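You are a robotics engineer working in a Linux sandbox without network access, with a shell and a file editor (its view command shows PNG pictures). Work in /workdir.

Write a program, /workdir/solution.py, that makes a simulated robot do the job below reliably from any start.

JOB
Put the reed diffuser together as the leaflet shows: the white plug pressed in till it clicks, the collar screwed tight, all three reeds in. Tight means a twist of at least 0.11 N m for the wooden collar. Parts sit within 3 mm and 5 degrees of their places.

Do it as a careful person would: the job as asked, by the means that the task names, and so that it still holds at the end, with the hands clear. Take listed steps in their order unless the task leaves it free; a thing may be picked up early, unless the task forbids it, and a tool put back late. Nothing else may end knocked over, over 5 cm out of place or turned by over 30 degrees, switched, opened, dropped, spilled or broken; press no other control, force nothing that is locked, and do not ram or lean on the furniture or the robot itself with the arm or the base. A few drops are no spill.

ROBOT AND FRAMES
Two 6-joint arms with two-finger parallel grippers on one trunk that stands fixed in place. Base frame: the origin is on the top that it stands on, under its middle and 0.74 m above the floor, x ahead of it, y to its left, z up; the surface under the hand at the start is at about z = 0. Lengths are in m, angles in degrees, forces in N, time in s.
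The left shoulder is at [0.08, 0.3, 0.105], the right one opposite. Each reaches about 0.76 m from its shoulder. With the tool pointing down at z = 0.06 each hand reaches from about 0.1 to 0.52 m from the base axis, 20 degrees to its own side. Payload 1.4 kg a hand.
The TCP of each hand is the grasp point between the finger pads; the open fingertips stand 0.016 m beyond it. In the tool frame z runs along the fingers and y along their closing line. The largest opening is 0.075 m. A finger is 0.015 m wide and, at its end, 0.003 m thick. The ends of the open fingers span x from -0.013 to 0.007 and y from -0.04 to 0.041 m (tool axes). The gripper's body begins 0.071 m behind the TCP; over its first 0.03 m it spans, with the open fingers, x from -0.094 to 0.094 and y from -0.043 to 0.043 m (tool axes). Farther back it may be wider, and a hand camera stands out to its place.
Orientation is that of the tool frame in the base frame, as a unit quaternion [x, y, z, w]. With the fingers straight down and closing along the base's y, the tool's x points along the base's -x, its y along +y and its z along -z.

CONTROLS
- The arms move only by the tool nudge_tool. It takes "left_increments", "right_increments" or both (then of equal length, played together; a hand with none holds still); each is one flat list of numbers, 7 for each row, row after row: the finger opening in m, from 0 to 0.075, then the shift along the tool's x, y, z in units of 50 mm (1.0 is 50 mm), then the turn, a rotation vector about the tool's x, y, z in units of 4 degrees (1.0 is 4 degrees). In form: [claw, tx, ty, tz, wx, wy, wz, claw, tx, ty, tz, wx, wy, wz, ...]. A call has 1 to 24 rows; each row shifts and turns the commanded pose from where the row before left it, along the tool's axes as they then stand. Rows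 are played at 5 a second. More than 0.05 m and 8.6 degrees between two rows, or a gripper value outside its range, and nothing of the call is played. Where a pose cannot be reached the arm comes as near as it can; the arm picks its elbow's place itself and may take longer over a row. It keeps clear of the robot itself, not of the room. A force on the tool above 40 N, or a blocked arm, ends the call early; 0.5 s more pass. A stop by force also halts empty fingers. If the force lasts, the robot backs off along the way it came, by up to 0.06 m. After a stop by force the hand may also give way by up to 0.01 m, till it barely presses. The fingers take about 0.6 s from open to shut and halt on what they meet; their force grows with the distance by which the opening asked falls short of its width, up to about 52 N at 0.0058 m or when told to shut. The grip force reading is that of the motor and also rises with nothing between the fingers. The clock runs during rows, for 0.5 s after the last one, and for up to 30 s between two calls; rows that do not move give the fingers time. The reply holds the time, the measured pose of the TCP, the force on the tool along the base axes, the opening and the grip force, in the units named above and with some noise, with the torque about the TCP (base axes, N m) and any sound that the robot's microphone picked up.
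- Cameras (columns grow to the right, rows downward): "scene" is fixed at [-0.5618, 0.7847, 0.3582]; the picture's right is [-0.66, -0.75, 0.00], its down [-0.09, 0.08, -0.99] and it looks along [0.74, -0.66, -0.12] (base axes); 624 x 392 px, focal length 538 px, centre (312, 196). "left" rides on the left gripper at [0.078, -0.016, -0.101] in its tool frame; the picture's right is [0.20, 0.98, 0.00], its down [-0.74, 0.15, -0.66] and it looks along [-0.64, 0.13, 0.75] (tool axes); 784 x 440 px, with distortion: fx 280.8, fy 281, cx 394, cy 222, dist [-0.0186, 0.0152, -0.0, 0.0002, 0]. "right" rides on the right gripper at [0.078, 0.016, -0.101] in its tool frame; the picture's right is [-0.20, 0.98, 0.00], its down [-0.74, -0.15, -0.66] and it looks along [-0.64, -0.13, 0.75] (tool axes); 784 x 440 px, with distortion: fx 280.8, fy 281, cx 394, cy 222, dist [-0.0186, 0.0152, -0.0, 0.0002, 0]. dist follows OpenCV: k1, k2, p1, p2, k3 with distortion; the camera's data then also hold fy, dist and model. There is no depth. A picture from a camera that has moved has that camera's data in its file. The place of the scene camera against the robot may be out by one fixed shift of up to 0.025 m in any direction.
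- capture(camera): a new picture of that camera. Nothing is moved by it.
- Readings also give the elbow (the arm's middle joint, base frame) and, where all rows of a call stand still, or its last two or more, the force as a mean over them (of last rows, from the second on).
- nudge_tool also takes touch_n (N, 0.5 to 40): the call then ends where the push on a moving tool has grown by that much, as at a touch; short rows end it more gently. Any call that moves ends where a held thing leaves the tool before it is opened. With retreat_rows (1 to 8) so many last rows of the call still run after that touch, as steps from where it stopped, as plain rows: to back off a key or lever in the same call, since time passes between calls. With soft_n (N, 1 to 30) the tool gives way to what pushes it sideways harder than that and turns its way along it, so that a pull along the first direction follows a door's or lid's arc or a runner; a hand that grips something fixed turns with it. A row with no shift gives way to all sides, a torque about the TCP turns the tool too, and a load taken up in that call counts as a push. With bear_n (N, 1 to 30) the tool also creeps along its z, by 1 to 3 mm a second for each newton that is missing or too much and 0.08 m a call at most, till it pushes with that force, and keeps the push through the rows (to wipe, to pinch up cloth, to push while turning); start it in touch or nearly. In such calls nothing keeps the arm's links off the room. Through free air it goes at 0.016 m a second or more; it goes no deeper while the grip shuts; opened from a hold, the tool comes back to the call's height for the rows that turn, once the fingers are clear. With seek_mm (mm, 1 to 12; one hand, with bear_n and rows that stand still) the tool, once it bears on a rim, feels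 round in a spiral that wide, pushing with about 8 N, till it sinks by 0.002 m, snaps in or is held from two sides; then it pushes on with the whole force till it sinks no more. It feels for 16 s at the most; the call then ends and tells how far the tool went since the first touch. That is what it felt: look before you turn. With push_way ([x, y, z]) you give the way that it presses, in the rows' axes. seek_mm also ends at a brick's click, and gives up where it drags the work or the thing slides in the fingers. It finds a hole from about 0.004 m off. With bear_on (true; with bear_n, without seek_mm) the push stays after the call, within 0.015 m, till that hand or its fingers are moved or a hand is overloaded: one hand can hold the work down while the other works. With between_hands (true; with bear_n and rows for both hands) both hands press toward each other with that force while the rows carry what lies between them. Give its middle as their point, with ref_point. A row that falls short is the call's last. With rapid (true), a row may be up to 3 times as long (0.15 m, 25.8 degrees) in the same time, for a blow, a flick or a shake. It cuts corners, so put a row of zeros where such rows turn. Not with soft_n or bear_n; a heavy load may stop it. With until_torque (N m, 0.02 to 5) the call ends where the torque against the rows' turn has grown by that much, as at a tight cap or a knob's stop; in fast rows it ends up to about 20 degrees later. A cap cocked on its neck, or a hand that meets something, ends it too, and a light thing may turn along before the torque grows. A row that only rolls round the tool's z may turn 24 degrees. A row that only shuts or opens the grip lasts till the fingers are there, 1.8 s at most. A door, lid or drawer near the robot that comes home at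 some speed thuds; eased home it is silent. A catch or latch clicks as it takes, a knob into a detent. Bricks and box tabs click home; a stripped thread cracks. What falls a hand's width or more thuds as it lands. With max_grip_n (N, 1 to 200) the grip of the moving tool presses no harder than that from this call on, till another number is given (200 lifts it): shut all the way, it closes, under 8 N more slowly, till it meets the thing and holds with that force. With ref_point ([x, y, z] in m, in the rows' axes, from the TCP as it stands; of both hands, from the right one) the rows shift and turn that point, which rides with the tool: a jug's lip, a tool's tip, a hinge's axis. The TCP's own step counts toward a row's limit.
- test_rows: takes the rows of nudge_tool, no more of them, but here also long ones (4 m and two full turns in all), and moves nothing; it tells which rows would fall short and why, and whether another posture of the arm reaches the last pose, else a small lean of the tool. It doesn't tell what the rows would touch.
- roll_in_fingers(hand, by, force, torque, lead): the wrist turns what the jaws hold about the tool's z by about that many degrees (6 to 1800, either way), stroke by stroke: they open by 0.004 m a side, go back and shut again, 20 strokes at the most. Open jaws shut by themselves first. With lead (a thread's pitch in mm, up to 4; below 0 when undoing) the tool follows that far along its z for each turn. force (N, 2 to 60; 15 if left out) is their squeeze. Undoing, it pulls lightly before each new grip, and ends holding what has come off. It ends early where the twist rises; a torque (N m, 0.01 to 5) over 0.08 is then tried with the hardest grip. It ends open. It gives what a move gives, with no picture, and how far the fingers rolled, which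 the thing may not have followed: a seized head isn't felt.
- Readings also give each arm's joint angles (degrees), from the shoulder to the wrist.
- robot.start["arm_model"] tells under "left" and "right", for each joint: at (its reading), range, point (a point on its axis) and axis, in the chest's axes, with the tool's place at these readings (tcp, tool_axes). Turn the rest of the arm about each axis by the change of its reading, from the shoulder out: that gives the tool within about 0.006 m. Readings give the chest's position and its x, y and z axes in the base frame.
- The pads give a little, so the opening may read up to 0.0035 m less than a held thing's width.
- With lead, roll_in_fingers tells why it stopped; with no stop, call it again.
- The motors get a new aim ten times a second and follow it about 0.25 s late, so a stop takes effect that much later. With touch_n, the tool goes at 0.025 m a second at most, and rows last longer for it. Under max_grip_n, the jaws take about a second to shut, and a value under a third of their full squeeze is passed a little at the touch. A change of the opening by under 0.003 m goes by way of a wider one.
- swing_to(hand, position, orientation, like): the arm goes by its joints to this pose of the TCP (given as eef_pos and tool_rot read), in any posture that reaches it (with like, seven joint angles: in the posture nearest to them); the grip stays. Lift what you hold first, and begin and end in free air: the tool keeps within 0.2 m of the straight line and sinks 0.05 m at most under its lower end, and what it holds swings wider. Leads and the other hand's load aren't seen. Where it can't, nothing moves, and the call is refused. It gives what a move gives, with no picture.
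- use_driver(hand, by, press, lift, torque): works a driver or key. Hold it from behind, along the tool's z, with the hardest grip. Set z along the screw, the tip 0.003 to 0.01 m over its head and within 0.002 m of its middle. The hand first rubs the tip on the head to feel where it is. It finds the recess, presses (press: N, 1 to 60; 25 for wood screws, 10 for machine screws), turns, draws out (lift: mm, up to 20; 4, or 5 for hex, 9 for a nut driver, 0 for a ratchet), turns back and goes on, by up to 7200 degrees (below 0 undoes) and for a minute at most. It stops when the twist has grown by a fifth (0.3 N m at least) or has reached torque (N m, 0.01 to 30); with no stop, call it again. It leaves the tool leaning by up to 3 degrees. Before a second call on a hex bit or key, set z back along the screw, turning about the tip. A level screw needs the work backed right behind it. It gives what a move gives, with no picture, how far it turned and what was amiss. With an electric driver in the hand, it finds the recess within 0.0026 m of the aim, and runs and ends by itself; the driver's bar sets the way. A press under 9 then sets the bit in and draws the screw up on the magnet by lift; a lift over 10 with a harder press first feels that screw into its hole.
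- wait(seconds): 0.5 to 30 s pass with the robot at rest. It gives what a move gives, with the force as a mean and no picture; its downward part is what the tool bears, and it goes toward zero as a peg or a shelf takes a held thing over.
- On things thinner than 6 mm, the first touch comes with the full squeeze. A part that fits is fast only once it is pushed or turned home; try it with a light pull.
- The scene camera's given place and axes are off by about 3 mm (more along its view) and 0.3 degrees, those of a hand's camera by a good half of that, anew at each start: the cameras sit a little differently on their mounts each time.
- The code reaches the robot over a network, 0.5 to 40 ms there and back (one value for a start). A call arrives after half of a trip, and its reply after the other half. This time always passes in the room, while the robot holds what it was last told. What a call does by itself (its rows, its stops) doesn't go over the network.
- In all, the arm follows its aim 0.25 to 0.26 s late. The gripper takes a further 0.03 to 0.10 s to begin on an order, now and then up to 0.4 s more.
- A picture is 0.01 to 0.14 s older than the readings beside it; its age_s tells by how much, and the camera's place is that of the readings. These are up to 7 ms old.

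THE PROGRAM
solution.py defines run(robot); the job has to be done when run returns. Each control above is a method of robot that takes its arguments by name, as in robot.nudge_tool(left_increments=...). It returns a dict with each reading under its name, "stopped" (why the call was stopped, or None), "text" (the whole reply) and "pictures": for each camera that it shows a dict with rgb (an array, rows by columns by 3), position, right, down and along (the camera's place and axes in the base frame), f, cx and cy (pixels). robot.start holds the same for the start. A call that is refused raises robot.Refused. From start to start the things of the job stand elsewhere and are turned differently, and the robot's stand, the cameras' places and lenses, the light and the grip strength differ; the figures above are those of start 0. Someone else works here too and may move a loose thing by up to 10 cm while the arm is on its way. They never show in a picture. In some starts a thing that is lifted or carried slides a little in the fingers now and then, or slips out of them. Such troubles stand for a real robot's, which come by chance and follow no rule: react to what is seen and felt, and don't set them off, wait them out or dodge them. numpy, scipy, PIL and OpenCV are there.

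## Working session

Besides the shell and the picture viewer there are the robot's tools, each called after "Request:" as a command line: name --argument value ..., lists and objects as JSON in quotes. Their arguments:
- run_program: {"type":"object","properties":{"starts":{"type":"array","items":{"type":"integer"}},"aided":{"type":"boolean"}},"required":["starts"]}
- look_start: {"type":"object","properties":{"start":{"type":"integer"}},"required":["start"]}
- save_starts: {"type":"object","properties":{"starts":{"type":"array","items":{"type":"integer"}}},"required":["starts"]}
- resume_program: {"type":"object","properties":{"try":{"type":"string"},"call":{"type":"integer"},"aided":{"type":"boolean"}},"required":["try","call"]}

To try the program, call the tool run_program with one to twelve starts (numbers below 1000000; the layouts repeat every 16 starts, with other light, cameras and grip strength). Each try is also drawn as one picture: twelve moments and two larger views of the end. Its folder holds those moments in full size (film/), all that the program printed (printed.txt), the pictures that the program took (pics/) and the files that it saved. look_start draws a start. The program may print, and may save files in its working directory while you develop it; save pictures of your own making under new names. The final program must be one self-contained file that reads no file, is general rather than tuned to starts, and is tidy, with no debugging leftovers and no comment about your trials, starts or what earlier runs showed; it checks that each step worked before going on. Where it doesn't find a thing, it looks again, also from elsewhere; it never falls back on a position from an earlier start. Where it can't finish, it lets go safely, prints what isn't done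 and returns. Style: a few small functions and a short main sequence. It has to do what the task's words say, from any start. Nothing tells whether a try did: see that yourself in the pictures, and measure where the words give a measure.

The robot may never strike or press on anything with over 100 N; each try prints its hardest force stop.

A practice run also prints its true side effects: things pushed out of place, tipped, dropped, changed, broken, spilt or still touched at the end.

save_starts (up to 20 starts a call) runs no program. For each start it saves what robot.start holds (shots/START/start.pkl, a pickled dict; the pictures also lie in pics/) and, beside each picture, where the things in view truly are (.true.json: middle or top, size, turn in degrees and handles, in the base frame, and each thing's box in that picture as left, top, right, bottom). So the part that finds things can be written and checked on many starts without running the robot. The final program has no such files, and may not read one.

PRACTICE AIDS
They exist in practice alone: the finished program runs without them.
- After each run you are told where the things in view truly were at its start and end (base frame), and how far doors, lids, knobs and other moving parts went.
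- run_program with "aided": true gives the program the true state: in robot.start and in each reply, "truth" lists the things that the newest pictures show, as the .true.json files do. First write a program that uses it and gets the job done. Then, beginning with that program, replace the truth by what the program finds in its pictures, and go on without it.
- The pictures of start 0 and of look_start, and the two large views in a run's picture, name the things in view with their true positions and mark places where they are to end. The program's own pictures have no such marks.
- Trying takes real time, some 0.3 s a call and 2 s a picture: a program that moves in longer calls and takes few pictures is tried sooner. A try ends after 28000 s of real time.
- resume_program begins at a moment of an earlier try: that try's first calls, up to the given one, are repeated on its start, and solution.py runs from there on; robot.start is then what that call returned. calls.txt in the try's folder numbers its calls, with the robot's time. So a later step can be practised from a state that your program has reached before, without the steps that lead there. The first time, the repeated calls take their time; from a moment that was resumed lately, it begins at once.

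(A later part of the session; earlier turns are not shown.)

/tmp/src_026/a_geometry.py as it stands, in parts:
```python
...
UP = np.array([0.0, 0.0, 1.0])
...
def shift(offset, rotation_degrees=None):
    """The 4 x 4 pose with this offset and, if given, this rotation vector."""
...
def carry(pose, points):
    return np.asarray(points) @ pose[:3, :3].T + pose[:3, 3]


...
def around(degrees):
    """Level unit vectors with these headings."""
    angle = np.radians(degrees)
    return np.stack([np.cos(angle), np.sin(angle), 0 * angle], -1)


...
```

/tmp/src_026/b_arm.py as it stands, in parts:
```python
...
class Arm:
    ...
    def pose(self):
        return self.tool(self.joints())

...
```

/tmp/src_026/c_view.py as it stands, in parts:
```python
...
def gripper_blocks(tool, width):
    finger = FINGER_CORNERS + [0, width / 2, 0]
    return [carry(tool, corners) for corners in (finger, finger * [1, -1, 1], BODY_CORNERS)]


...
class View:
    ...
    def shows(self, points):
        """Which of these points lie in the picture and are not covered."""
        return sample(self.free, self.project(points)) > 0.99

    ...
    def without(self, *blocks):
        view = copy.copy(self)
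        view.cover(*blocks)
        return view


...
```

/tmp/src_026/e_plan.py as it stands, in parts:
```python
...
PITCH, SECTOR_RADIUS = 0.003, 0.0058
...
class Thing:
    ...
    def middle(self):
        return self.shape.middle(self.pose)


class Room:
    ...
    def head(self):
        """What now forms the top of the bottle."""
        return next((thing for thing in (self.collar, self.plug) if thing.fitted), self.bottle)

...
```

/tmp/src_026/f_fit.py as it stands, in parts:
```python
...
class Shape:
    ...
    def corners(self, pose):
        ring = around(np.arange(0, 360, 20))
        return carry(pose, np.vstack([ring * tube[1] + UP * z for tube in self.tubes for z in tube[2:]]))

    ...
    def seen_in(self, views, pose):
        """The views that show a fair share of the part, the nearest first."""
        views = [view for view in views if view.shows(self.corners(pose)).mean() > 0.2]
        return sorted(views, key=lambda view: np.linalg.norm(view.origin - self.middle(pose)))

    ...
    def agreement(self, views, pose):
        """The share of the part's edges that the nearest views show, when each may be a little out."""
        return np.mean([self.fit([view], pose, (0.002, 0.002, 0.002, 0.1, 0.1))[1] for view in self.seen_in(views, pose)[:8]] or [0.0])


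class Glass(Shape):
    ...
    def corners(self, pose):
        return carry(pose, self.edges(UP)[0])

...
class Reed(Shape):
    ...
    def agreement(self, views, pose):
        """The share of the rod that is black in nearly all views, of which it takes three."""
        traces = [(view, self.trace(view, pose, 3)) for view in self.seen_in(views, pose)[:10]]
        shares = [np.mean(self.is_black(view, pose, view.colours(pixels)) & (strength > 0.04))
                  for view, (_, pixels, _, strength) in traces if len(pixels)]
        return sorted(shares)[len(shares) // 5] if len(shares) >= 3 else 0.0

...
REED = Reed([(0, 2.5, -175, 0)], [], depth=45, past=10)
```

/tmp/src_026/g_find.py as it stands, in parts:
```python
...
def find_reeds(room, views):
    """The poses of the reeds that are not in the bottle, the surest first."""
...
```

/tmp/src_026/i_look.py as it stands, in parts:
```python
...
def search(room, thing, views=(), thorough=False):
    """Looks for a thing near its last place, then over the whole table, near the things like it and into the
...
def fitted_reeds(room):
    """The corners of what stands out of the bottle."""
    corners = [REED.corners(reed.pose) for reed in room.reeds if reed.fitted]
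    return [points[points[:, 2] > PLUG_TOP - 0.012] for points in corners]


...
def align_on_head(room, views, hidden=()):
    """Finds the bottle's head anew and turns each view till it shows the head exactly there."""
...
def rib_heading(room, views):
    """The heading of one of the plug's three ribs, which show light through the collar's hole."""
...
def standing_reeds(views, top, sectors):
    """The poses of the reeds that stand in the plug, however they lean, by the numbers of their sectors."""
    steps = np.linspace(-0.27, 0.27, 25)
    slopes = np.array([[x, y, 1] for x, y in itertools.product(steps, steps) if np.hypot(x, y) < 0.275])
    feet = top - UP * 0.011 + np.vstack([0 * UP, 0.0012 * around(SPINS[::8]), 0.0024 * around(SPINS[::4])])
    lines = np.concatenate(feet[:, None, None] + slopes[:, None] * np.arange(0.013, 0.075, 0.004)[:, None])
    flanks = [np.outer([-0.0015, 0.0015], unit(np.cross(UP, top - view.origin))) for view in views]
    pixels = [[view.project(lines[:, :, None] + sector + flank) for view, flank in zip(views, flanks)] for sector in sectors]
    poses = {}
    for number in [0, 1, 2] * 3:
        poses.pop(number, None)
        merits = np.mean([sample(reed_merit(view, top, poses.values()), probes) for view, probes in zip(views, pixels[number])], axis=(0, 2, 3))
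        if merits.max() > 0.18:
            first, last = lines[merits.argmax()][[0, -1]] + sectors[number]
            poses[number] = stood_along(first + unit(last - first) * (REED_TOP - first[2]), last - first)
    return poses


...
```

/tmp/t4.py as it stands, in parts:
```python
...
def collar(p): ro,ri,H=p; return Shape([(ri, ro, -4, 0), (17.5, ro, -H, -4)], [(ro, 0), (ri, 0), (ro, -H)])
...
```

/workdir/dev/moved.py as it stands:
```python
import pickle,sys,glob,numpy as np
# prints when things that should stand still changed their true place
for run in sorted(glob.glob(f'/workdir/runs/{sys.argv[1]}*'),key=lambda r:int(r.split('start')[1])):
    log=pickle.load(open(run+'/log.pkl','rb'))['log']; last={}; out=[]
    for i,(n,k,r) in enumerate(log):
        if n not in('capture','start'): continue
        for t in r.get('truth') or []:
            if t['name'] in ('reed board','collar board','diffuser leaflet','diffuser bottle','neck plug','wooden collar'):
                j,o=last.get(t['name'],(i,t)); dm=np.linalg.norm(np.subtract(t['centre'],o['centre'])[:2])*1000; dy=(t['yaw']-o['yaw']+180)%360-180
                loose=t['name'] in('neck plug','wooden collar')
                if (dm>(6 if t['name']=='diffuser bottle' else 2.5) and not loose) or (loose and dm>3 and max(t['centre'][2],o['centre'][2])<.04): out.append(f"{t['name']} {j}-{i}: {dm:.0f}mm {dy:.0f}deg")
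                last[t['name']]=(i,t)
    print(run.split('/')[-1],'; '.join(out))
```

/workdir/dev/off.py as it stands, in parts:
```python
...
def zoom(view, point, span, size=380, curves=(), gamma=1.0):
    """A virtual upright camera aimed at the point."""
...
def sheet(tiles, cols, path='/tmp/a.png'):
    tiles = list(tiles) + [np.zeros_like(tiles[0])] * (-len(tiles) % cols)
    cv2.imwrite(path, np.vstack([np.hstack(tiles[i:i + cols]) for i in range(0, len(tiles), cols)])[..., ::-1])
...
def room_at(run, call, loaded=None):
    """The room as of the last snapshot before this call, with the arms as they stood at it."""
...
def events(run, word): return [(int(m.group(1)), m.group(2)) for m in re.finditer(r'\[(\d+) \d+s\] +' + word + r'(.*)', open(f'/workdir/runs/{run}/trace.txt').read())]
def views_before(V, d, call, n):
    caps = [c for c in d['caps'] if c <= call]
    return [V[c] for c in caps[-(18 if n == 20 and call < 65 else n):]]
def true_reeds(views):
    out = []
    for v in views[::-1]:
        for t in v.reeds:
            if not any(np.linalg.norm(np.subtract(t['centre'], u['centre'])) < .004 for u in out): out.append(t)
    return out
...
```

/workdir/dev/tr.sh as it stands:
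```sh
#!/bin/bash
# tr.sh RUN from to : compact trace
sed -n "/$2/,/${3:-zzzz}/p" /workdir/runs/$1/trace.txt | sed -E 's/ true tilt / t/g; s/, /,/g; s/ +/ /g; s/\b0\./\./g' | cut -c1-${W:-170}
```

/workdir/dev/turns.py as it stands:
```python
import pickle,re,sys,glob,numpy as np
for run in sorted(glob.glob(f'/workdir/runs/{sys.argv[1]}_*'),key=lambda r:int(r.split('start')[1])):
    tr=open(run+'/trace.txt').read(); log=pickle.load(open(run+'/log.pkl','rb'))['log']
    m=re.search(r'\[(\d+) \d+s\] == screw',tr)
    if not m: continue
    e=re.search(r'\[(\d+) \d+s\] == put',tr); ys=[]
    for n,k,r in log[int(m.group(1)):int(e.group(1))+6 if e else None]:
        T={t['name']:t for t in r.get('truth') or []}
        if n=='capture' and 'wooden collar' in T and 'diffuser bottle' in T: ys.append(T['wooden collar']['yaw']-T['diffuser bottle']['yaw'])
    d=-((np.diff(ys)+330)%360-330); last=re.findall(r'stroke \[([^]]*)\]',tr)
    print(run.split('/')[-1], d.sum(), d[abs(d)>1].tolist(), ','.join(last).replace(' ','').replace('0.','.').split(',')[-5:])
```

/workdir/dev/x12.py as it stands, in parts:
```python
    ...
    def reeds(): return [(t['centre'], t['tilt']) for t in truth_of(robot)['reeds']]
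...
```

Request:
run_program --starts '[24,27,38,39,40,41,44,46,47,48,49,50]' --aided true

```text
start 24: the program ran to its end; ended at 1171 s after 615 calls; force stops 0; side effects: none; picture: runs/026_start24/film.png
truly, at the start (base frame, m): diffuser bottle middle [0.088, -0.058, 0.05], turned 168.0 degrees; diffuser reed middle [0.182, -0.171, 0.097], turned -90.0 degrees; diffuser reed middle [0.217, -0.221, 0.097], turned -90.0 degrees; diffuser reed middle [0.252, -0.271, 0.097], turned -90.0 degrees; wooden collar middle [0.339, 0.025, 0.015], turned 64.0 degrees; reed board middle [0.215, -0.22, 0.02], turned -90.0 degrees; diffuser leaflet middle [0.504, -0.076, 0.133], turned -87.0 degrees; collar board middle [0.217, 0.148, 0.005], turned -91.0 degrees
truly, at the end (base frame, m): diffuser bottle middle [0.084, -0.066, 0.05], turned 121.0 degrees; diffuser reed middle [0.08, -0.064, 0.095], turned -127.0 degrees; diffuser reed middle [0.084, -0.072, 0.095], turned -107.0 degrees; diffuser reed middle [0.088, -0.061, 0.095], turned 4.0 degrees; neck plug middle [0.084, -0.066, 0.098], turned -18.0 degrees; wooden collar middle [0.084, -0.066, 0.099], turned 99.0 degrees; reed board middle [0.215, -0.22, 0.02], turned -90.0 degrees; collar board middle [0.215, 0.149, 0.005], turned -91.0 degrees; diffuser leaflet middle [0.504, -0.076, 0.133], turned -87.0 degrees
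Setback: the reed is hidden.
Setback: the fingers missed the reed.
The diffuser is put together.

start 27: the program ran to its end; ended at 1119 s after 649 calls; force stops 0; side effects: none; picture: runs/026_start27/film.png
truly, at the start (base frame, m): diffuser bottle middle [0.294, 0.037, 0.05], turned 49.0 degrees; diffuser reed middle [0.169, -0.121, 0.097], turned -80.0 degrees; diffuser reed middle [0.212, -0.165, 0.097], turned -80.0 degrees; diffuser reed middle [0.255, -0.208, 0.097], turned -80.0 degrees; neck plug middle [0.235, 0.307, 0.01], turned 128.0 degrees; wooden collar middle [0.103, 0.116, 0.015], turned -158.0 degrees; collar board middle [0.215, 0.17, 0.005], turned -90.0 degrees; reed board middle [0.21, -0.164, 0.02], turned -80.0 degrees; diffuser leaflet middle [0.501, 0.017, 0.133], turned -90.0 degrees
truly, at the end (base frame, m): diffuser bottle middle [0.295, 0.038, 0.05], turned 27.0 degrees; diffuser reed middle [0.297, 0.045, 0.095], turned -65.0 degrees; diffuser reed middle [0.288, 0.037, 0.095], turned -73.0 degrees; diffuser reed middle [0.3, 0.035, 0.095], turned -75.0 degrees; neck plug middle [0.295, 0.038, 0.098], turned 39.0 degrees; wooden collar middle [0.295, 0.038, 0.099], turned 166.0 degrees; collar board middle [0.215, 0.17, 0.005], turned -90.0 degrees; reed board middle [0.21, -0.164, 0.02], turned -80.0 degrees
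Setback: the collar is not seen where it was.
Setback: the reed is hidden.
The diffuser is put together.

start 38: the program ran to its end; ended at 1231 s after 684 calls; force stops 0; side effects: none; picture: runs/026_start38/film.png
truly, at the start (base frame, m): diffuser bottle middle [0.389, 0.092, 0.05], turned 82.0 degrees; diffuser reed middle [0.253, -0.061, 0.097], turned -76.0 degrees; diffuser reed middle [0.3, -0.101, 0.097], turned -76.0 degrees; diffuser reed middle [0.346, -0.141, 0.097], turned -76.0 degrees; neck plug middle [0.404, 0.17, 0.01], turned -158.0 degrees; wooden collar middle [0.378, 0.275, 0.02], turned 32.0 degrees; collar board middle [0.287, 0.255, 0.005], turned -100.0 degrees; diffuser leaflet middle [0.579, 0.128, 0.133], turned -80.0 degrees; reed board middle [0.297, -0.1, 0.02], turned -76.0 degrees
truly, at the end (base frame, m): diffuser bottle middle [0.446, 0.082, 0.05], turned 43.0 degrees; diffuser reed middle [0.451, 0.084, 0.095], turned 143.0 degrees; diffuser reed middle [0.44, 0.084, 0.095], turned -86.0 degrees; diffuser reed middle [0.444, 0.077, 0.095], turned -52.0 degrees; neck plug middle [0.446, 0.082, 0.098], turned -40.0 degrees; wooden collar middle [0.446, 0.082, 0.099], turned -7.0 degrees; collar board middle [0.287, 0.256, 0.005], turned -100.0 degrees; reed board middle [0.297, -0.1, 0.02], turned -76.0 degrees; diffuser leaflet middle [0.579, 0.128, 0.133], turned -80.0 degrees
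Setback: dropped on purpose.
Setback: dropped on purpose.
The diffuser is put together.

start 39: the program ran to its end; ended at 1288 s after 735 calls; force stops 0; side effects: none; picture: runs/026_start39/film.png
truly, at the start (base frame, m): diffuser bottle middle [0.316, -0.093, 0.05], turned 109.0 degrees; diffuser reed middle [0.227, -0.221, 0.097], turned -91.0 degrees; diffuser reed middle [0.267, -0.271, 0.097], turned -90.0 degrees; diffuser reed middle [0.303, -0.321, 0.097], turned -90.0 degrees; wooden collar middle [0.22, 0.052, 0.024], turned 157.0 degrees; reed board middle [0.265, -0.27, 0.02], turned -90.0 degrees; collar board middle [0.274, 0.094, 0.005], turned -78.0 degrees; diffuser leaflet middle [0.525, -0.029, 0.133], turned -96.0 degrees
truly, at the end (base frame, m): diffuser bottle middle [0.328, -0.088, 0.05], turned 68.0 degrees; diffuser reed middle [0.322, -0.088, 0.095], turned -100.0 degrees; diffuser reed middle [0.39, -0.238, 0.008], turned -114.0 degrees; diffuser reed middle [0.33, -0.093, 0.095], turned -48.0 degrees; neck plug middle [0.328, -0.088, 0.098], turned -7.0 degrees; wooden collar middle [0.328, -0.088, 0.099], turned 17.0 degrees; reed board middle [0.265, -0.269, 0.02], turned -90.0 degrees; collar board middle [0.274, 0.094, 0.005], turned -78.0 degrees
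Setback: dropped on purpose.
Setback: the left arm was stopped: stopped in row 11 (left hand): the held thing left the tool; the commanded pose is now the measured one.
Setback: dropped on purpose.
Not done, as there is no grip for the reed: put reeds in.

start 40: the program ran to its end; ended at 233 s after 123 calls; force stops 0; side effects: none; picture: runs/026_start40/film.png
truly, at the start (base frame, m): diffuser bottle middle [0.088, -0.058, 0.05], turned 168.0 degrees; diffuser reed middle [0.182, -0.171, 0.097], turned -90.0 degrees; diffuser reed middle [0.217, -0.221, 0.097], turned -90.0 degrees; diffuser reed middle [0.252, -0.271, 0.097], turned -90.0 degrees; neck plug middle [0.038, 0.109, 0.01], turned 60.0 degrees; wooden collar middle [0.339, 0.025, 0.015], turned 64.0 degrees; reed board middle [0.215, -0.22, 0.02], turned -90.0 degrees; diffuser leaflet middle [0.504, -0.076, 0.133], turned -87.0 degrees; collar board middle [0.217, 0.148, 0.005], turned -91.0 degrees
truly, at the end (base frame, m): diffuser bottle middle [0.088, -0.058, 0.05], turned 168.0 degrees; diffuser reed middle [0.182, -0.171, 0.097], turned -90.0 degrees; diffuser reed middle [0.217, -0.221, 0.097], turned -90.0 degrees; diffuser reed middle [0.252, -0.271, 0.097], turned -90.0 degrees; neck plug middle [0.08, -0.01, 0.01], turned 39.0 degrees; wooden collar middle [0.339, 0.025, 0.015], turned 64.0 degrees; reed board middle [0.215, -0.22, 0.02], turned -90.0 degrees; collar board middle [0.217, 0.148, 0.005], turned -91.0 degrees; diffuser leaflet middle [0.504, -0.076, 0.133], turned -87.0 degrees
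Setback: dropped on purpose.
Not done, as there is no grip for the plug: set plug in, press plug home, set collar on, screw collar tight, put reeds in.

start 41: the program ran to its end; ended at 1118 s after 608 calls; force stops 0; side effects: none; picture: runs/026_start41/film.png
truly, at the start (base frame, m): diffuser bottle middle [0.199, 0.036, 0.05], turned 112.0 degrees; diffuser reed middle [0.285, -0.108, 0.097], turned -91.0 degrees; diffuser reed middle [0.318, -0.159, 0.097], turned -91.0 degrees; diffuser reed middle [0.352, -0.21, 0.097], turned -91.0 degrees; neck plug middle [0.319, 0.079, 0.01], turned 81.0 degrees; wooden collar middle [0.403, 0.006, 0.015], turned 14.0 degrees; collar board middle [0.297, 0.192, 0.005], turned -89.0 degrees; reed board middle [0.317, -0.158, 0.02], turned -91.0 degrees; diffuser leaflet middle [0.581, 0.024, 0.133], turned -90.0 degrees
truly, at the end (base frame, m): diffuser bottle middle [0.202, 0.036, 0.05], turned 85.0 degrees; diffuser reed middle [0.196, 0.04, 0.095], turned -99.0 degrees; diffuser reed middle [0.204, 0.03, 0.095], turned -100.0 degrees; diffuser reed middle [0.205, 0.041, 0.095], turned 44.0 degrees; neck plug middle [0.202, 0.036, 0.098], turned -6.0 degrees; wooden collar middle [0.202, 0.036, 0.099], turned -98.0 degrees; collar board middle [0.297, 0.192, 0.005], turned -89.0 degrees; reed board middle [0.317, -0.158, 0.02], turned -91.0 degrees
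Setback: dropped on purpose.
Setback: dropped on purpose.
The diffuser is put together.

start 44: the program ran to its end; ended at 1514 s after 805 calls; force stops 0; side effects: none; picture: runs/026_start44/film.png
truly, at the start (base frame, m): diffuser bottle middle [0.131, 0.152, 0.05], turned 165.0 degrees; diffuser reed middle [0.235, -0.064, 0.097], turned -91.0 degrees; diffuser reed middle [0.269, -0.114, 0.097], turned -91.0 degrees; diffuser reed middle [0.303, -0.165, 0.097], turned -91.0 degrees; neck plug middle [0.14, 0.003, 0.01], turned -38.0 degrees; wooden collar middle [0.389, 0.116, 0.015], turned 90.0 degrees; collar board middle [0.281, 0.249, 0.005], turned -70.0 degrees; reed board middle [0.267, -0.113, 0.02], turned -91.0 degrees; diffuser leaflet middle [0.561, 0.084, 0.133], turned -90.0 degrees
truly, at the end (base frame, m): diffuser bottle middle [0.125, 0.148, 0.05], turned 133.0 degrees; diffuser reed middle [0.121, 0.152, 0.095], turned -31.0 degrees; diffuser reed middle [0.128, 0.142, 0.095], turned 41.0 degrees; diffuser reed middle [0.129, 0.154, 0.095], turned -28.0 degrees; neck plug middle [0.125, 0.148, 0.098], turned -33.0 degrees; wooden collar middle [0.125, 0.148, 0.099], turned 46.0 degrees; collar board middle [0.281, 0.249, 0.005], turned -70.0 degrees; reed board middle [0.268, -0.113, 0.02], turned -91.0 degrees; diffuser leaflet middle [0.561, 0.084, 0.133], turned -90.0 degrees
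Setback: dropped on purpose.
Setback: the right arm was stopped: row 1 (row 1: the arm can't take that pose from this posture; short by 0.0 m and 3.0 degrees).
Setback: dropped on purpose.
Setback: the right arm was stopped: stopped in row 10 (right hand): the held thing left the tool; the commanded pose is now the measured one.
The diffuser is put together.

start 46: the program ran to its end; ended at 1384 s after 750 calls; force stops 0; side effects: none; picture: runs/026_start46/film.png
truly, at the start (base frame, m): diffuser bottle middle [0.129, 0.047, 0.05], turned 103.0 degrees; diffuser reed middle [0.232, -0.121, 0.097], turned -90.0 degrees; diffuser reed middle [0.267, -0.171, 0.097], turned -90.0 degrees; diffuser reed middle [0.303, -0.217, 0.097], turned -90.0 degrees; neck plug middle [0.154, -0.113, 0.01], turned -16.0 degrees; wooden collar middle [0.342, 0.24, 0.019], turned 170.0 degrees; reed board middle [0.265, -0.17, 0.02], turned -90.0 degrees; collar board middle [0.256, 0.156, 0.005], turned -90.0 degrees; diffuser leaflet middle [0.526, 0.013, 0.133], turned -87.0 degrees
truly, at the end (base frame, m): diffuser bottle middle [0.128, 0.042, 0.05], turned 61.0 degrees; diffuser reed middle [0.121, 0.042, 0.095], turned -105.0 degrees; diffuser reed middle [0.131, 0.036, 0.095], turned -98.0 degrees; diffuser reed middle [0.133, 0.045, 0.095], turned -86.0 degrees; neck plug middle [0.128, 0.042, 0.098], turned -148.0 degrees; wooden collar middle [0.128, 0.042, 0.098], turned -20.0 degrees; reed board middle [0.266, -0.17, 0.02], turned -90.0 degrees; collar board middle [0.256, 0.156, 0.005], turned -90.0 degrees
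Setback: the plug is not seen where it was.
Setback: dropped on purpose.
Setback: dropped on purpose.
The diffuser is put together.

start 47: the program ran to its end; ended at 913 s after 391 calls; force stops 0; side effects: none; picture: runs/026_start47/film.png
truly, at the start (base frame, m): diffuser bottle middle [0.24, -0.319, 0.05], turned 65.0 degrees; diffuser reed middle [0.232, -0.109, 0.097], turned -90.0 degrees; diffuser reed middle [0.267, -0.159, 0.097], turned -90.0 degrees; diffuser reed middle [0.302, -0.209, 0.097], turned -90.0 degrees; neck plug middle [0.366, 0.045, 0.01], turned -162.0 degrees; wooden collar middle [0.242, 0.214, 0.024], turned 170.0 degrees; collar board middle [0.251, 0.193, 0.005], turned -108.0 degrees; reed board middle [0.265, -0.158, 0.02], turned -90.0 degrees; diffuser leaflet middle [0.525, 0.014, 0.133], turned -86.0 degrees
truly, at the end (base frame, m): diffuser bottle middle [0.24, -0.319, 0.05], turned 65.0 degrees; diffuser reed middle [0.232, -0.109, 0.097], turned -90.0 degrees; diffuser reed middle [0.267, -0.159, 0.097], turned -90.0 degrees; diffuser reed middle [0.302, -0.208, 0.097], turned -90.0 degrees; wooden collar middle [0.649, -0.29, 0.022], turned -7.0 degrees; collar board middle [0.251, 0.193, 0.005], turned -108.0 degrees; reed board middle [0.265, -0.158, 0.02], turned -90.0 degrees
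Setback: the collar is not seen where it was.
Setback: dropped on purpose.
Not done, as the collar cannot be found: set collar on, screw collar tight, put reeds in.

start 48: the program ran to its end; ended at 219 s after 122 calls; force stops 0; side effects: none; picture: runs/026_start48/film.png
truly, at the start (base frame, m): diffuser bottle middle [0.249, -0.041, 0.05], turned -148.0 degrees; diffuser reed middle [0.268, -0.198, 0.097], turned -70.0 degrees; diffuser reed middle [0.318, -0.233, 0.097], turned -70.0 degrees; diffuser reed middle [0.369, -0.267, 0.097], turned -70.0 degrees; neck plug middle [0.427, -0.069, 0.01], turned 149.0 degrees; wooden collar middle [0.424, 0.019, 0.015], turned 163.0 degrees; reed board middle [0.316, -0.232, 0.02], turned -70.0 degrees; collar board middle [0.29, 0.129, 0.005], turned -106.0 degrees; diffuser leaflet middle [0.575, -0.035, 0.133], turned -90.0 degrees
truly, at the end (base frame, m): diffuser bottle middle [0.198, -0.082, 0.05], turned -148.0 degrees; diffuser reed middle [0.268, -0.198, 0.097], turned -70.0 degrees; diffuser reed middle [0.318, -0.233, 0.097], turned -70.0 degrees; diffuser reed middle [0.369, -0.267, 0.097], turned -70.0 degrees; neck plug middle [0.464, -0.216, 0.014], turned 117.0 degrees; wooden collar middle [0.424, 0.019, 0.015], turned 163.0 degrees; reed board middle [0.316, -0.232, 0.02], turned -70.0 degrees; collar board middle [0.29, 0.129, 0.005], turned -106.0 degrees
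Setback: dropped on purpose.
Not done, as there is no grip for the plug: set plug in, press plug home, set collar on, screw collar tight, put reeds in.

start 49: the program ran to its end; ended at 282 s after 161 calls; force stops 0; side effects: none; picture: runs/026_start49/film.png
truly, at the start (base frame, m): diffuser bottle middle [0.268, 0.018, 0.05], turned -146.0 degrees; diffuser reed middle [0.203, -0.099, 0.097], turned -73.0 degrees; diffuser reed middle [0.251, -0.136, 0.097], turned -73.0 degrees; neck plug middle [0.372, 0.279, 0.01], turned -115.0 degrees; wooden collar middle [0.349, 0.102, 0.02], turned -75.0 degrees; collar board middle [0.265, 0.17, 0.005], turned -90.0 degrees; reed board middle [0.249, -0.136, 0.02], turned -73.0 degrees; diffuser leaflet middle [0.554, -0.021, 0.133], turned -86.0 degrees
truly, at the end (base frame, m): diffuser bottle middle [0.269, 0.018, 0.05], turned -146.0 degrees; diffuser reed middle [0.203, -0.099, 0.097], turned -73.0 degrees; diffuser reed middle [0.299, -0.174, 0.097], turned -73.0 degrees; neck plug middle [0.269, 0.018, 0.098], turned 163.0 degrees; wooden collar middle [0.433, -0.107, 0.022], turned 8.0 degrees; collar board middle [0.265, 0.17, 0.005], turned -90.0 degrees; reed board middle [0.249, -0.136, 0.02], turned -73.0 degrees
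Setback: dropped on purpose.
Not done, as there is no grip for the collar: set collar on, screw collar tight, put reeds in.

start 50: the program ran to its end; ended at 2830 s after 1481 calls; force stops 0; side effects: none; picture: runs/026_start50/film.png
truly, at the start (base frame, m): diffuser bottle middle [0.206, -0.022, 0.05], turned -145.0 degrees; diffuser reed middle [0.282, -0.121, 0.097], turned -90.0 degrees; diffuser reed middle [0.317, -0.171, 0.097], turned -90.0 degrees; diffuser reed middle [0.352, -0.221, 0.097], turned -90.0 degrees; neck plug middle [0.256, 0.07, 0.01], turned -142.0 degrees; wooden collar middle [0.266, 0.302, 0.015], turned 145.0 degrees; collar board middle [0.315, 0.17, 0.005], turned -90.0 degrees; reed board middle [0.315, -0.17, 0.02], turned -90.0 degrees; diffuser leaflet middle [0.604, 0.079, 0.133], turned -93.0 degrees
truly, at the end (base frame, m): diffuser bottle middle [0.206, -0.022, 0.05], turned -145.0 degrees; diffuser reed middle [0.282, -0.121, 0.097], turned -90.0 degrees; diffuser reed middle [0.317, -0.171, 0.097], turned -90.0 degrees; diffuser reed middle [0.352, -0.221, 0.097], turned -90.0 degrees; wooden collar middle [0.266, 0.302, 0.015], turned 145.0 degrees; collar board middle [0.315, 0.17, 0.005], turned -90.0 degrees; reed board middle [0.315, -0.17, 0.02], turned -90.0 degrees
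Setback: dropped on purpose.
Setback: the right arm was stopped: row 7 (row 7: the arm would meet the robot's body; short by 0.008 m and 0.0 degrees).
Setback: the right arm was stopped: row 7 (row 7: the arm would meet the robot's body; short by 0.011 m and 1.0 degrees).
Setback: the right arm was stopped: row 7 (row 7: the arm would meet the robot's body; short by 0.01 m and 1.0 degrees).
Setback: the right arm was stopped: row 7 (row 7: the arm would meet the robot's body; short by 0.011 m and 1.0 degrees).
Setback: the right arm was stopped: row 7 (row 7: the arm would meet the robot's body; short by 0.01 m and 1.0 degrees).
Setback: the right arm was stopped: row 7 (row 7: the arm would meet the robot's body; short by 0.011 m and 1.0 degrees).
Setback: the right arm was stopped: row 7 (row 7: the arm would meet the robot's body; short by 0.011 m and 1.0 degrees).
Setback: the right arm was stopped: row 4 (row 4: the arm would meet the robot's body; short by 0.005 m and 0.0 degrees).
Setback: the right arm was stopped: row 7 (row 7: the arm would meet the robot's body; short by 0.011 m and 1.0 degrees).
Setback: the right arm was stopped: row 7 (row 7: the arm would meet the robot's body; short by 0.011 m and 1.0 degrees).
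Setback: the right arm was stopped: row 7 (row 7: the arm would meet the robot's body; short by 0.011 m and 1.0 degrees).
Not done, as there were too many setbacks: set plug in, press plug home, set collar on, screw collar tight, put reeds in.
```

```bash
cd /workdir; python dev/turns.py 026; for s in 24 27 39 44; do echo "#### $s"; grep -B3 -A1 SETBACK runs/026_start$s/trace.txt | grep -v "^--" | cut -c1-200 | sed 's/, /,/g'; done
```

```text
026_start24 720.0 [142.0, 139.0, 141.0, 143.0, 139.0, 16.0] ['.1', '.12', '.23', '.2', '.21']
026_start27 720.0 [113.0, 111.0, 112.0, 112.0, 111.0, 112.0, 49.0] ['.06', '.08', '.17', '.24', '.31']
026_start38 720.0 [119.0, 118.0, 119.0, 118.0, 118.0, 118.0, 10.0] ['.03', '.1', '.23', '.23', '.27']
026_start39 720.0 [96.0, 97.0, 96.0, 98.0, 98.0, 96.0, 97.0, 42.0] ['.09', '.13', '.21', '.18', '.14']
026_start41 720.0 [128.0, 127.0, 125.0, 127.0, 126.0, 87.0] ['.04', '.1', '.14', '.2', '.2']
026_start44 720.0 [105.0, 104.0, 103.0, 104.0, 113.0, 110.0, 81.0] ['.03', '.12', '.19', '.2', '.14']
026_start46 779.0 [118.0, 120.0, 120.0, 119.0, 119.0, 120.0, 63.0] ['.05', '.07', '.22', '.23', '.21']
#### 24
[452 820s]  aligned 2 of 3 [24,30] [86.2,-63.0,113.0]
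[452 820s]  hold [0.56,0.95,0.96,0.0,0.94] tip-head [26.3,24.4,16.6] tilt 0.3 H [-32.7,-0.5,-31.1] part err [1.9,2.4,1.1] true tilt 0 head err [2.2,3.0,-0.3] true tilt 0
[463 834s]  aligned 2 of 3 [30,25] [88.0,-63.0,113.0]
[463 834s] SETBACK the reed is hidden [0.56,0.93,0.94,0.0]
[481 879s] locate bottle 4 True [0.73] [([85.5,-64.6,100.0],0,'err [1.5,1.4,0.0] true tilt 0')]
[568 1065s]  sight [0.65] moved [-1.3,-0.1,-0.7] err [143.7,133.5,-91.2] true tilt 0
[573 1073s]  sight [0.58] moved [-0.0,-1.1,-0.1] err [143.7,133.5,-91.2] true tilt 0
[575 1075s]  sink 3 over lowest 8.6 top None [1.59 0.57 4.52]
[576 1077s] SETBACK the fingers missed the reed []
[601 1141s] locate bottle 6 True [0.65] [([84.8,-64.3,100.0],0,'err [0.8,1.7,0.0] true tilt 0')]
#### 27
[125 196s] == set_collar_on call 125
[125 196s] pick collar right 20
[129 204s]  sight [0.97] moved [-0.3,0.3,0.0] err [0.8,0.6,-0.6] true tilt 0
[132 207s] SETBACK the collar is not seen where it was [0.26]
[157 258s] locate bottle 6 True [0.77] [([295.6,36.8,100.0],0,'err [1.6,-0.2,0.0] true tilt 0')]
[547 930s]  aligned 2 of 3 [22,23] [296.9,37.4,113.0]
[547 930s]  hold [0.84,0.97,0.91,0.0,0.84] tip-head [4.5,-2.0,15.2] tilt 0.2 H [-40.7,0.8,-31.5] part err [1.7,-1.3,9.7] true tilt 0 head err [1.9,-0.6,-0.3] true tilt 0
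[556 940s]  aligned 2 of 3 [23,22] [295.8,38.3,113.0]
[556 940s] SETBACK the reed is hidden [0.8,0.93,0.94,0.0]
[575 983s] locate bottle 4 True [0.89] [([295.5,38.0,100.0],0,'err [0.5,0.0,0.0] true tilt 0')]
#### 39
[143 236s]  grip 0.0422 [-4.4,0.0,-1.9]
[145 241s] DROP collar [257.3,40.1,252.9] 25
[146 242s]   HEARD thud
[147 245s] SETBACK dropped on purpose []
[172 291s] locate bottle 6 True [0.68] [([314.7,-90.4,100.0],0,'err [-2.3,3.6,0.0] true tilt 0')]
[203 347s]  grip 0.042 [-5.8,0.0,-0.6]
[205 353s]   HEARD thud
[205 353s]   STOPPED stopped in row 11 (left hand): the held thing left the tool; the commanded pose is now the measured one
[205 353s] SETBACK the left arm was stopped: stopped in row 11 (left hand): the held thing left the tool; the commanded pose is now the measured one []
[230 405s] locate bottle 6 True [0.78] [([315.0,-90.3,100.0],0,'err [-2.0,3.7,0.0] true tilt 0')]
[596 1005s]  grip 0.0039 [-28.3,0.0,-26.4]
[598 1010s] DROP reed [294.5,-200.9,218.5] 1
[599 1011s]   HEARD thud
[600 1012s] SETBACK dropped on purpose []
[626 1072s] locate bottle 6 True [0.75] [([325.2,-84.1,100.0],0,'err [-2.8,3.9,0.0] true tilt 0')]
#### 44
[73 120s]  grip 0.0286 [-1.4,0.0,9.7]
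[75 124s] DROP plug [189.7,48.1,181.3] 10
[76 125s]   HEARD thud
[77 127s] SETBACK dropped on purpose []
[102 176s] locate bottle 6 True [0.48] [([130.8,151.4,100.0],0,'err [-0.2,-0.6,0.0] true tilt 0')]
[286 484s]  sight [0.86] moved [0.5,0.6,0.0] err [1.4,-0.8,0.1] true tilt 0
[287 485s]  grip 0.0416 [-4.7,0.0,-0.6]
[298 503s]  stroke [0.06,0.04,0.03,0.03,0.01,0.06,0.02] F [-1.   -5.3  10.6   0.12  0.06 -0.05] top [132.9,153.0,112.3]
[299 505s] SETBACK the right arm was stopped: row 1 (row 1: the arm can't take that pose from this posture; short by 0.0 m and 3.0 degrees) []
[323 555s] locate bottle 6 True [0.84] [([132.0,153.0,100.0],0,'err [1.0,-1.0,0.0] true tilt 0')]
[479 842s]  grip 0.0043 [-28.6,0.0,-28.3]
[481 846s] DROP reed [166.4,-72.8,237.7] 12
[482 847s]   HEARD thud,thud
[483 849s] SETBACK dropped on purpose []
[508 902s] locate bottle 6 True [0.83] [([125.5,147.3,100.0],0,'err [0.5,-0.7,0.0] true tilt 0')]
[677 1238s]  grip 0.004 [-29.5,0.0,-29.1]
[679 1244s]   HEARD thud,thud
[679 1244s]   STOPPED stopped in row 10 (right hand): the held thing left the tool; the commanded pose is now the measured one
[679 1244s] SETBACK the right arm was stopped: stopped in row 10 (right hand): the held thing left the tool; the commanded pose is now the measured one []
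[704 1297s] locate bottle 6 True [0.75] [([125.8,147.4,100.0],0,'err [0.8,-0.6,0.0] true tilt 0')]
```

```bash
cd /workdir && for s in 40 48 49 50; do echo "#### $s"; grep -A9 DROP runs/026_start$s/trace.txt | cut -c1-200| sed 's/, /,/g'; done;  W=300 dev/tr.sh 026_start39 690 800; python dev/moved.py 026_
```

```text
#### 40
[73 123s] DROP plug [81.5,-7.0,141.4] 1
[74 124s]   HEARD thud
[75 126s] SETBACK dropped on purpose []
[101 179s] locate bottle 6 True [0.43] [([88.2,-55.5,100.0],0,'err [0.2,2.5,0.0] true tilt 0')]
[121 222s] locate plug 6 True [0.6,0.38,0.37,0.26] [([81.5,-7.3,10.3],2,'err [1.5,2.7,0.3] true tilt 0')]
[121 222s] pick plug None None
[121 222s] pick plug None None
[123 233s] end; real 572 cpu 82 {'nudge_tool': 161,'wait': 48,'capture': 73}
#### 48
[73 120s] DROP plug [295.6,-82.3,229.3] 19
[74 121s]   HEARD thud
[75 123s] SETBACK dropped on purpose []
[100 171s] locate bottle 6 True [0.63] [([250.8,-41.3,100.0],0,'err [1.8,-0.3,0.0] true tilt 0')]
[120 211s] locate plug 6 True [0.45,0.85] [([466.1,-217.3,14.1],75,'err [2.1,-1.3,0.1] true tilt 75')]
[120 211s] pick plug None None
[120 211s] pick plug None None
[122 219s] end; real 560 cpu 82 {'nudge_tool': 153,'wait': 46,'capture': 73}
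#### 49
[112 190s] DROP collar [330.4,92.6,185.5] 6
[113 191s]   HEARD thud
[114 193s] SETBACK dropped on purpose []
[139 240s] locate bottle 6 True [0.64] [([269.7,19.7,100.0],0,'err [0.7,1.7,0.0] true tilt 0')]
[159 277s] locate collar 6 True [0.62] [([436.7,-112.4,21.9],92,'err [3.7,-5.4,-0.1] true tilt 90')]
[159 277s] pick collar None None
[159 277s] pick collar None None
[161 282s] end; real 645 cpu 78 {'nudge_tool': 235,'wait': 51,'capture': 87}
#### 50
[73 121s] DROP plug [213.6,-39.0,245.9] 20
[74 122s]   HEARD thud,thud
[75 124s] SETBACK dropped on purpose []
[101 173s] locate bottle 6 True [0.55] [([202.9,-21.4,100.0],0,'err [-3.1,0.6,0.0] true tilt 0')]
[121 211s] locate plug 6 False [0.5,0.48,0.41,0.48,0.49,0.49,0.43,0.45] [([212.6,-38.2,13.5],20,'err [136.6,408.8,-0.5] true tilt 73')]
[177 297s] locate plug 24 True [0.44,0.43,0.67,0.46,0.5,0.35,0.35,0.31] [([70.1,-450.8,6.2],73,'err [-5.9,-3.8,-7.8] true tilt 73')]
[177 297s] pick plug right 80
[181 328s]  sight [0.81] moved [3.6,-1.6,0.3] err [-2.1,-5.7,-7.8] true tilt 73
[182 330s] SETBACK the right arm was stopped: row 7 (row 7: the arm would meet the robot's body; short by 0.008 m and 0.0 degrees) []
[206 376s] locate bottle 6 True [0.52] [([203.2,-21.6,100.0],0,'err [-2.8,0.4,0.0] true tilt 0')]
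026_start24 diffuser bottle 274-290: 7mm -46deg
026_start27 wooden collar 129-132: 73mm 0deg
026_start38 neck plug 72-86: 170mm 60deg; diffuser bottle 86-89: 54mm -2deg; diffuser bottle 153-172: 6mm -1deg
026_start39 wooden collar 142-155: 284mm -9deg; wooden collar 202-213: 199mm -51deg; diffuser bottle 482-499: 9mm -40deg
026_start40 neck plug 70-84: 126mm -21deg
026_start41 wooden collar 106-119: 151mm -33deg
026_start44 neck plug 72-85: 67mm 29deg; diffuser bottle 375-394: 8mm -30deg
026_start46 neck plug 64-67: 75mm 0deg; neck plug 121-134: 235mm 95deg
026_start47 wooden collar 112-115: 63mm 3deg; wooden collar 173-186: 587mm -180deg
026_start48 neck plug 70-83: 152mm -32deg; diffuser bottle 99-103: 65mm 0deg
026_start49 wooden collar 109-122: 225mm 83deg
026_start50 neck plug 70-84: 547mm 149deg
```

```bash
cd /workdir && cat > /tmp/h1.py <<'E'
exec(open('/workdir/dev/off.py').read())
tiles=[]
for run in ('026_start24','026_start27'):
    for call,txt in events(run,'SETBACK the reed is hidden'):
        room,V,d=room_at(run,call)
        caps=[c for c in d['caps'] if c<=call][-3:]
        vs=[V[c] for c in caps]
        r=max(vs[-1].reeds or vs[0].reeds,key=lambda t:t['centre'][2]); mid=np.array(r['centre']); pose=shift(mid+UP*.0875)
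        top=room.head().pose[:3,3]
        print(run,call,caps,'mid',mid,'top',top)
        for v in vs:
            hand=gripper_blocks(*v.hands[vs[-1].arm.side])
            w=v.without(*hand) if v.arm is not vs[-1].arm else v
            w2=w.without(*fitted_reeds(room))
            print('   ',v.arm.side,v.origin,'head',round(np.degrees(np.arctan2(*(v.origin-top)[1::-1]))),round(np.degrees(np.arctan2(*(v.origin-mid)[1::-1]))),'share',w.shows(REED.corners(pose)).mean().round(2),w2.shows(REED.corners(pose)).mean().round(2))
            tiles.append(cv2.resize((v.rgb*(0.6+0.4*w2.free[...,None])).astype(np.uint8),(520,292)))
sheet(tiles,3)
E
OMP_NUM_THREADS=1 python /tmp/h1.py; W=250 dev/tr.sh 026_start24 481 660 | cut -c1-250;  W=330 dev/tr.sh 026_start39 626 800 | cut -c1-330
```

```text
026_start24 463 [458, 461, 463] mid [ 0.088 -0.062  0.205] top [ 0.0846 -0.0644  0.113 ]
    left [0.3512 0.0342 0.2262] head 20 20 share 0.67 0.27
    left [0.1074 0.1647 0.2159] head 84 85 share 0.67 0.27
    right [ 0.0566 -0.1855  0.2784] head -103 -104 share 0.53 0.28
026_start27 556 [551, 554, 556] mid [0.3   0.037 0.197] top [0.2964 0.0378 0.113 ]
    right [ 0.3416 -0.1714  0.2076] head -78 -79 share 0.67 0.22
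    right [ 0.1377 -0.0782  0.2234] head -144 -145 share 0.72 0.5
    left [0.21   0.1281 0.2502] head 134 135 share 0.43 0.42
[481 879s] locate bottle 4 True [.73] [([85.5,-64.6,100.0],0,'err [1.5,1.4,.0] t0')]
[491 900s] aligned 3 of 3 [17,16,16] [85.0,-64.8,113.0]
[491 900s] ribs 102.0 -18.0
[491 900s] free [.67,.77,.74,.79] 1 [(np.float64(1.3),'err [-.0,2.0,.5] t0'),(np.float64(1.3),'err [1.9,1.4,.5] t1')]
[491 900s] == put_in_reed call 491
[492 905s] stance 82.5 2 lookouts
[500 919s] aligned 2 of 3 [23,23] [87.9,-65.9,113.0]
[500 919s] hold [.64,.96,.96,.0,1.0] tip-head [24.5,25.7,17.2] tilt .2 H [-32.5,-2.4,-32.5] part err [4.3,1.1,1.7] t0 head err [3.9,.1,-.3] t0
[510 928s] aligned 2 of 3 [22,23] [84.4,-63.7,113.0]
[510 928s] hold [.65,.9,.95,.0,1.0] tip-head [4.6,2.9,7.0] tilt .7 H [-32.0,.5,-32.4] part err [1.6,2.3,1.5] t0 head err [.4,2.3,-.3] t0
[523 951s] lower True off [1.0,1.2,1.1,1.4,.6,.9,.7,1.1,1.0,.8,.8,.4,.9] Fz [-2.3,-1.3,1.8,1.8,1.7,1.8,1.9,1.6,1.7,2.3,1.7,1.6,.6]
[541 991s] aligned 4 of 4 [16,15,16,16] [84.5,-63.9,113.0]
[541 991s] ribs 102.0 -18.0
[541 991s] free [.56,.9,.95,.88,.79] 1 [(np.float64(1.3),'err [-.5,2.9,.5] t0'),(np.float64(1.3),'err [-.4,2.9,.5] t0')]
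[541 991s] == put_in_reed call 541
[561 1043s] locate reed 6 True [.99,.94,.9,.82,.86,.82,.47,.31,.57,.38] [([79.5,-61.1,95.5],1,'err [-.5,2.9,.5] t0'),([87.6,-58.1,95.5],1,'err [-.4,2.9,.5] t0'),([231.7,75.8,3.8],89,'err [143.7,136.8,-91.2] t0')]
[561 1043s] pick reed left 80
[565 1063s] sight [.62] moved [1.3,-2.7,.7] err [145.0,134.0,-91.2] t0
[568 1065s] sight [.65] moved [-1.3,-.1,-.7] err [143.7,133.5,-91.2] t0
[573 1073s] sight [.58] moved [-.0,-1.1,-.1] err [143.7,133.5,-91.2] t0
[575 1075s] sink 3 over lowest 8.6 top None [1.59 .57 4.52]
[576 1077s] SETBACK the fingers missed the reed []
[601 1141s] locate bottle 6 True [.65] [([84.8,-64.3,100.0],0,'err [.8,1.7,.0] t0')]
[615 1171s] aligned 4 of 4 [16,16,16,16] [84.7,-64.6,113.0]
[615 1171s] ribs 102.0 -18.0
[615 1171s] free [.62,.92,.82,.76,.86] 0 [(np.float64(.0),'err [.3,1.1,.5] t0'),(np.float64(1.3),'err [1.9,1.5,.5] t0'),(np.float64(.0),'err [1.6,1.3,.5] t0')]
[615 1171s] end; real 2151 cpu 236 {'nudge_tool': 1301,'wait': 156,'capture': 230}
[626 1072s] locate bottle 6 True [.75] [([325.2,-84.1,100.0],0,'err [-2.8,3.9,.0] t0')]
[640 1109s] aligned 4 of 4 [16,16,16,16] [325.4,-83.9,113.0]
[640 1109s] ribs 112.0 -7.0
[640 1109s] free [.74,.85,.83,.82,.86] 2 [(np.float64(.0),'err [-2.3,4.9,.5] t0')]
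[640 1109s] == put_in_reed call 640
[660 1154s] locate reed 6 True [.85,.84,.84] [([319.7,-83.1,95.5],0,'err [-2.3,4.9,.5] t0'),([298.0,-317.9,96.6],2,'err [-5.0,3.1,-.4] t2'),([385.7,-235.3,8.3],86,'err [-4.3,3.7,.3] t94')]
[660 1154s] pick reed right 40
[664 1164s] sight [1.0] moved [.2,.1,.5] err [-4.9,3.1,.1] t2
[667 1166s] sight [1.0] moved [-.4,-.7,.0] err [-5.3,2.4,.1] t2
[670 1169s] sight [1.0] moved [-.1,-.3,.0] err [-5.4,2.2,.1] t2
[671 1171s] grip .004 [-29.6,.0,-28.3]
[673 1176s] stance 22.5 2 lookouts
[681 1192s] aligned 2 of 3 [21,24] [326.4,-84.2,113.0]
[681 1192s] hold [.78,.96,.94,.0,1.0] tip-head [11.8,-33.5,15.8] tilt .2 H [-32.0,1.1,-30.1] part err [-2.0,3.6,2.3] t0 head err [-1.6,3.8,-.3] t0
[692 1206s] aligned 2 of 3 [24,21] [324.9,-85.2,113.0]
[692 1206s] hold [.8,.94,.95,.0,1.0] tip-head [3.8,-3.5,9.2] tilt .7 H [-30.4,.8,-32.5] part err [-3.2,2.7,2.7] t0 head err [-3.1,2.8,-.3] t0
[702 1218s] aligned 2 of 3 [20,24] [325.4,-84.2,113.0]
[702 1218s] hold [.95,.95,.97,.0,1.0] tip-head [1.1,-5.4,7.5] tilt .3 H [-32.1,1.8,-32.3] part err [-2.1,4.6,4.0] t0 head err [-2.6,3.8,-.3] t0
[715 1241s] lower True off [.6,1.1,1.2,.5,.9,1.1,.5,.7,.3,.5,.8,.8,.4] Fz [-1.4,2.0,1.5,1.4,2.0,1.7,1.7,1.8,1.5,1.3,-.2,1.9,1.2]
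[733 1282s] aligned 4 of 4 [16,16,16,16] [325.6,-84.4,113.0]
[733 1282s] ribs 112.0 -7.0
[733 1282s] free [.73,.85,.79,.85,.84] 1 [(np.float64(.0),'err [-2.2,4.4,.5] t0'),(np.float64(.0),'err [-2.9,4.2,.5] t1')]
[733 1282s] == put_in_reed call 733
[733 1282s] pick reed None None
[733 1282s] pick reed None None
[735 1288s] end; real 2293 cpu 228 {'nudge_tool': 1357,'wait': 191,'capture': 283}
```

View /tmp/a.png

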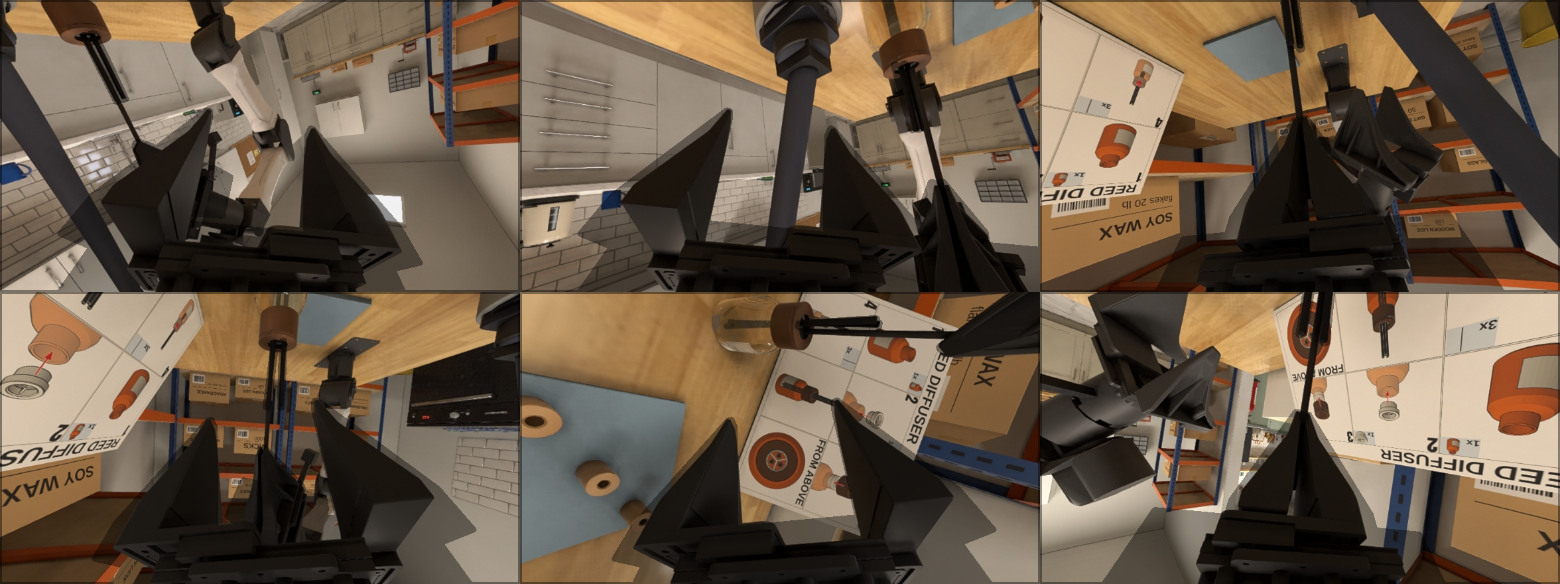

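```bash
cd /workdir && cat > /tmp/h4.py <<'E'
exec(open('/workdir/dev/off.py').read())
run='026_start24'
room,V,d=room_at(run,540)
for r in room.reeds: print(r.fitted, r.middle())
room.reeds[2].fitted=True
room,V,d=room_at(run,541,(room.arms,V,d))
views=views_before(V,d,541,4)
views=align_on_head(room,views)
sectors = SECTOR_RADIUS * around(rib_heading(room, views) + np.array([60, 180, 300]))
top=room.collar.pose[:3,3]
src=open('/workdir/src/i_look.py').read()
f=re.search(r'^def standing_reeds.*?return poses\n',src,re.S|re.M).group(0).replace("        if merits.max() > 0.18","        print(number,merits.max().round(2),end='; ')\n        if merits.max() > 0.18")
exec(f)
poses=standing_reeds(views,top,sectors); print(poses.keys(), [(t['centre'],t['tilt']) for t in true_reeds(views)], top)
tiles=[zoom(v,top+UP*.03,.11,380,[carry(p,-UP*np.linspace(0,.07,12)[:,None]) for p in poses.values()],.6) for v in views]
room,V,d=room_at(run,561,(room.arms,V,d))
views=views_before(V,d,561,6)
for p in find_reeds(room,views):
    print(REED.middle(p),REED.agreement(views,p))
    tiles+=[zoom(v,REED.middle(p),.22,380,[carry(p,-UP*np.array([0,.175])[:,None])]) for v in REED.seen_in(views,p)[:4]]
sheet(tiles,4)
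E
OMP_NUM_THREADS=1 python /tmp/h4.py
```

```text
True [ 0.08   -0.062   0.0955]
True [ 0.0869 -0.0696  0.0955]
False [ 0.2509 -0.2701  0.0949]
0 0.74; 1 -0.11; 2 0.43; 0 0.63; 1 -0.11; 2 0.43; 0 0.63; 1 -0.11; 2 0.43; dict_keys([0, 2]) [([0.08, -0.064, 0.095], 0), ([0.084, -0.072, 0.095], 0), ([0.088, -0.061, 0.095], 0)] [ 0.0846 -0.0639  0.113 ]
[0.2317 0.0758 0.0038] 0.8541666666666666
```

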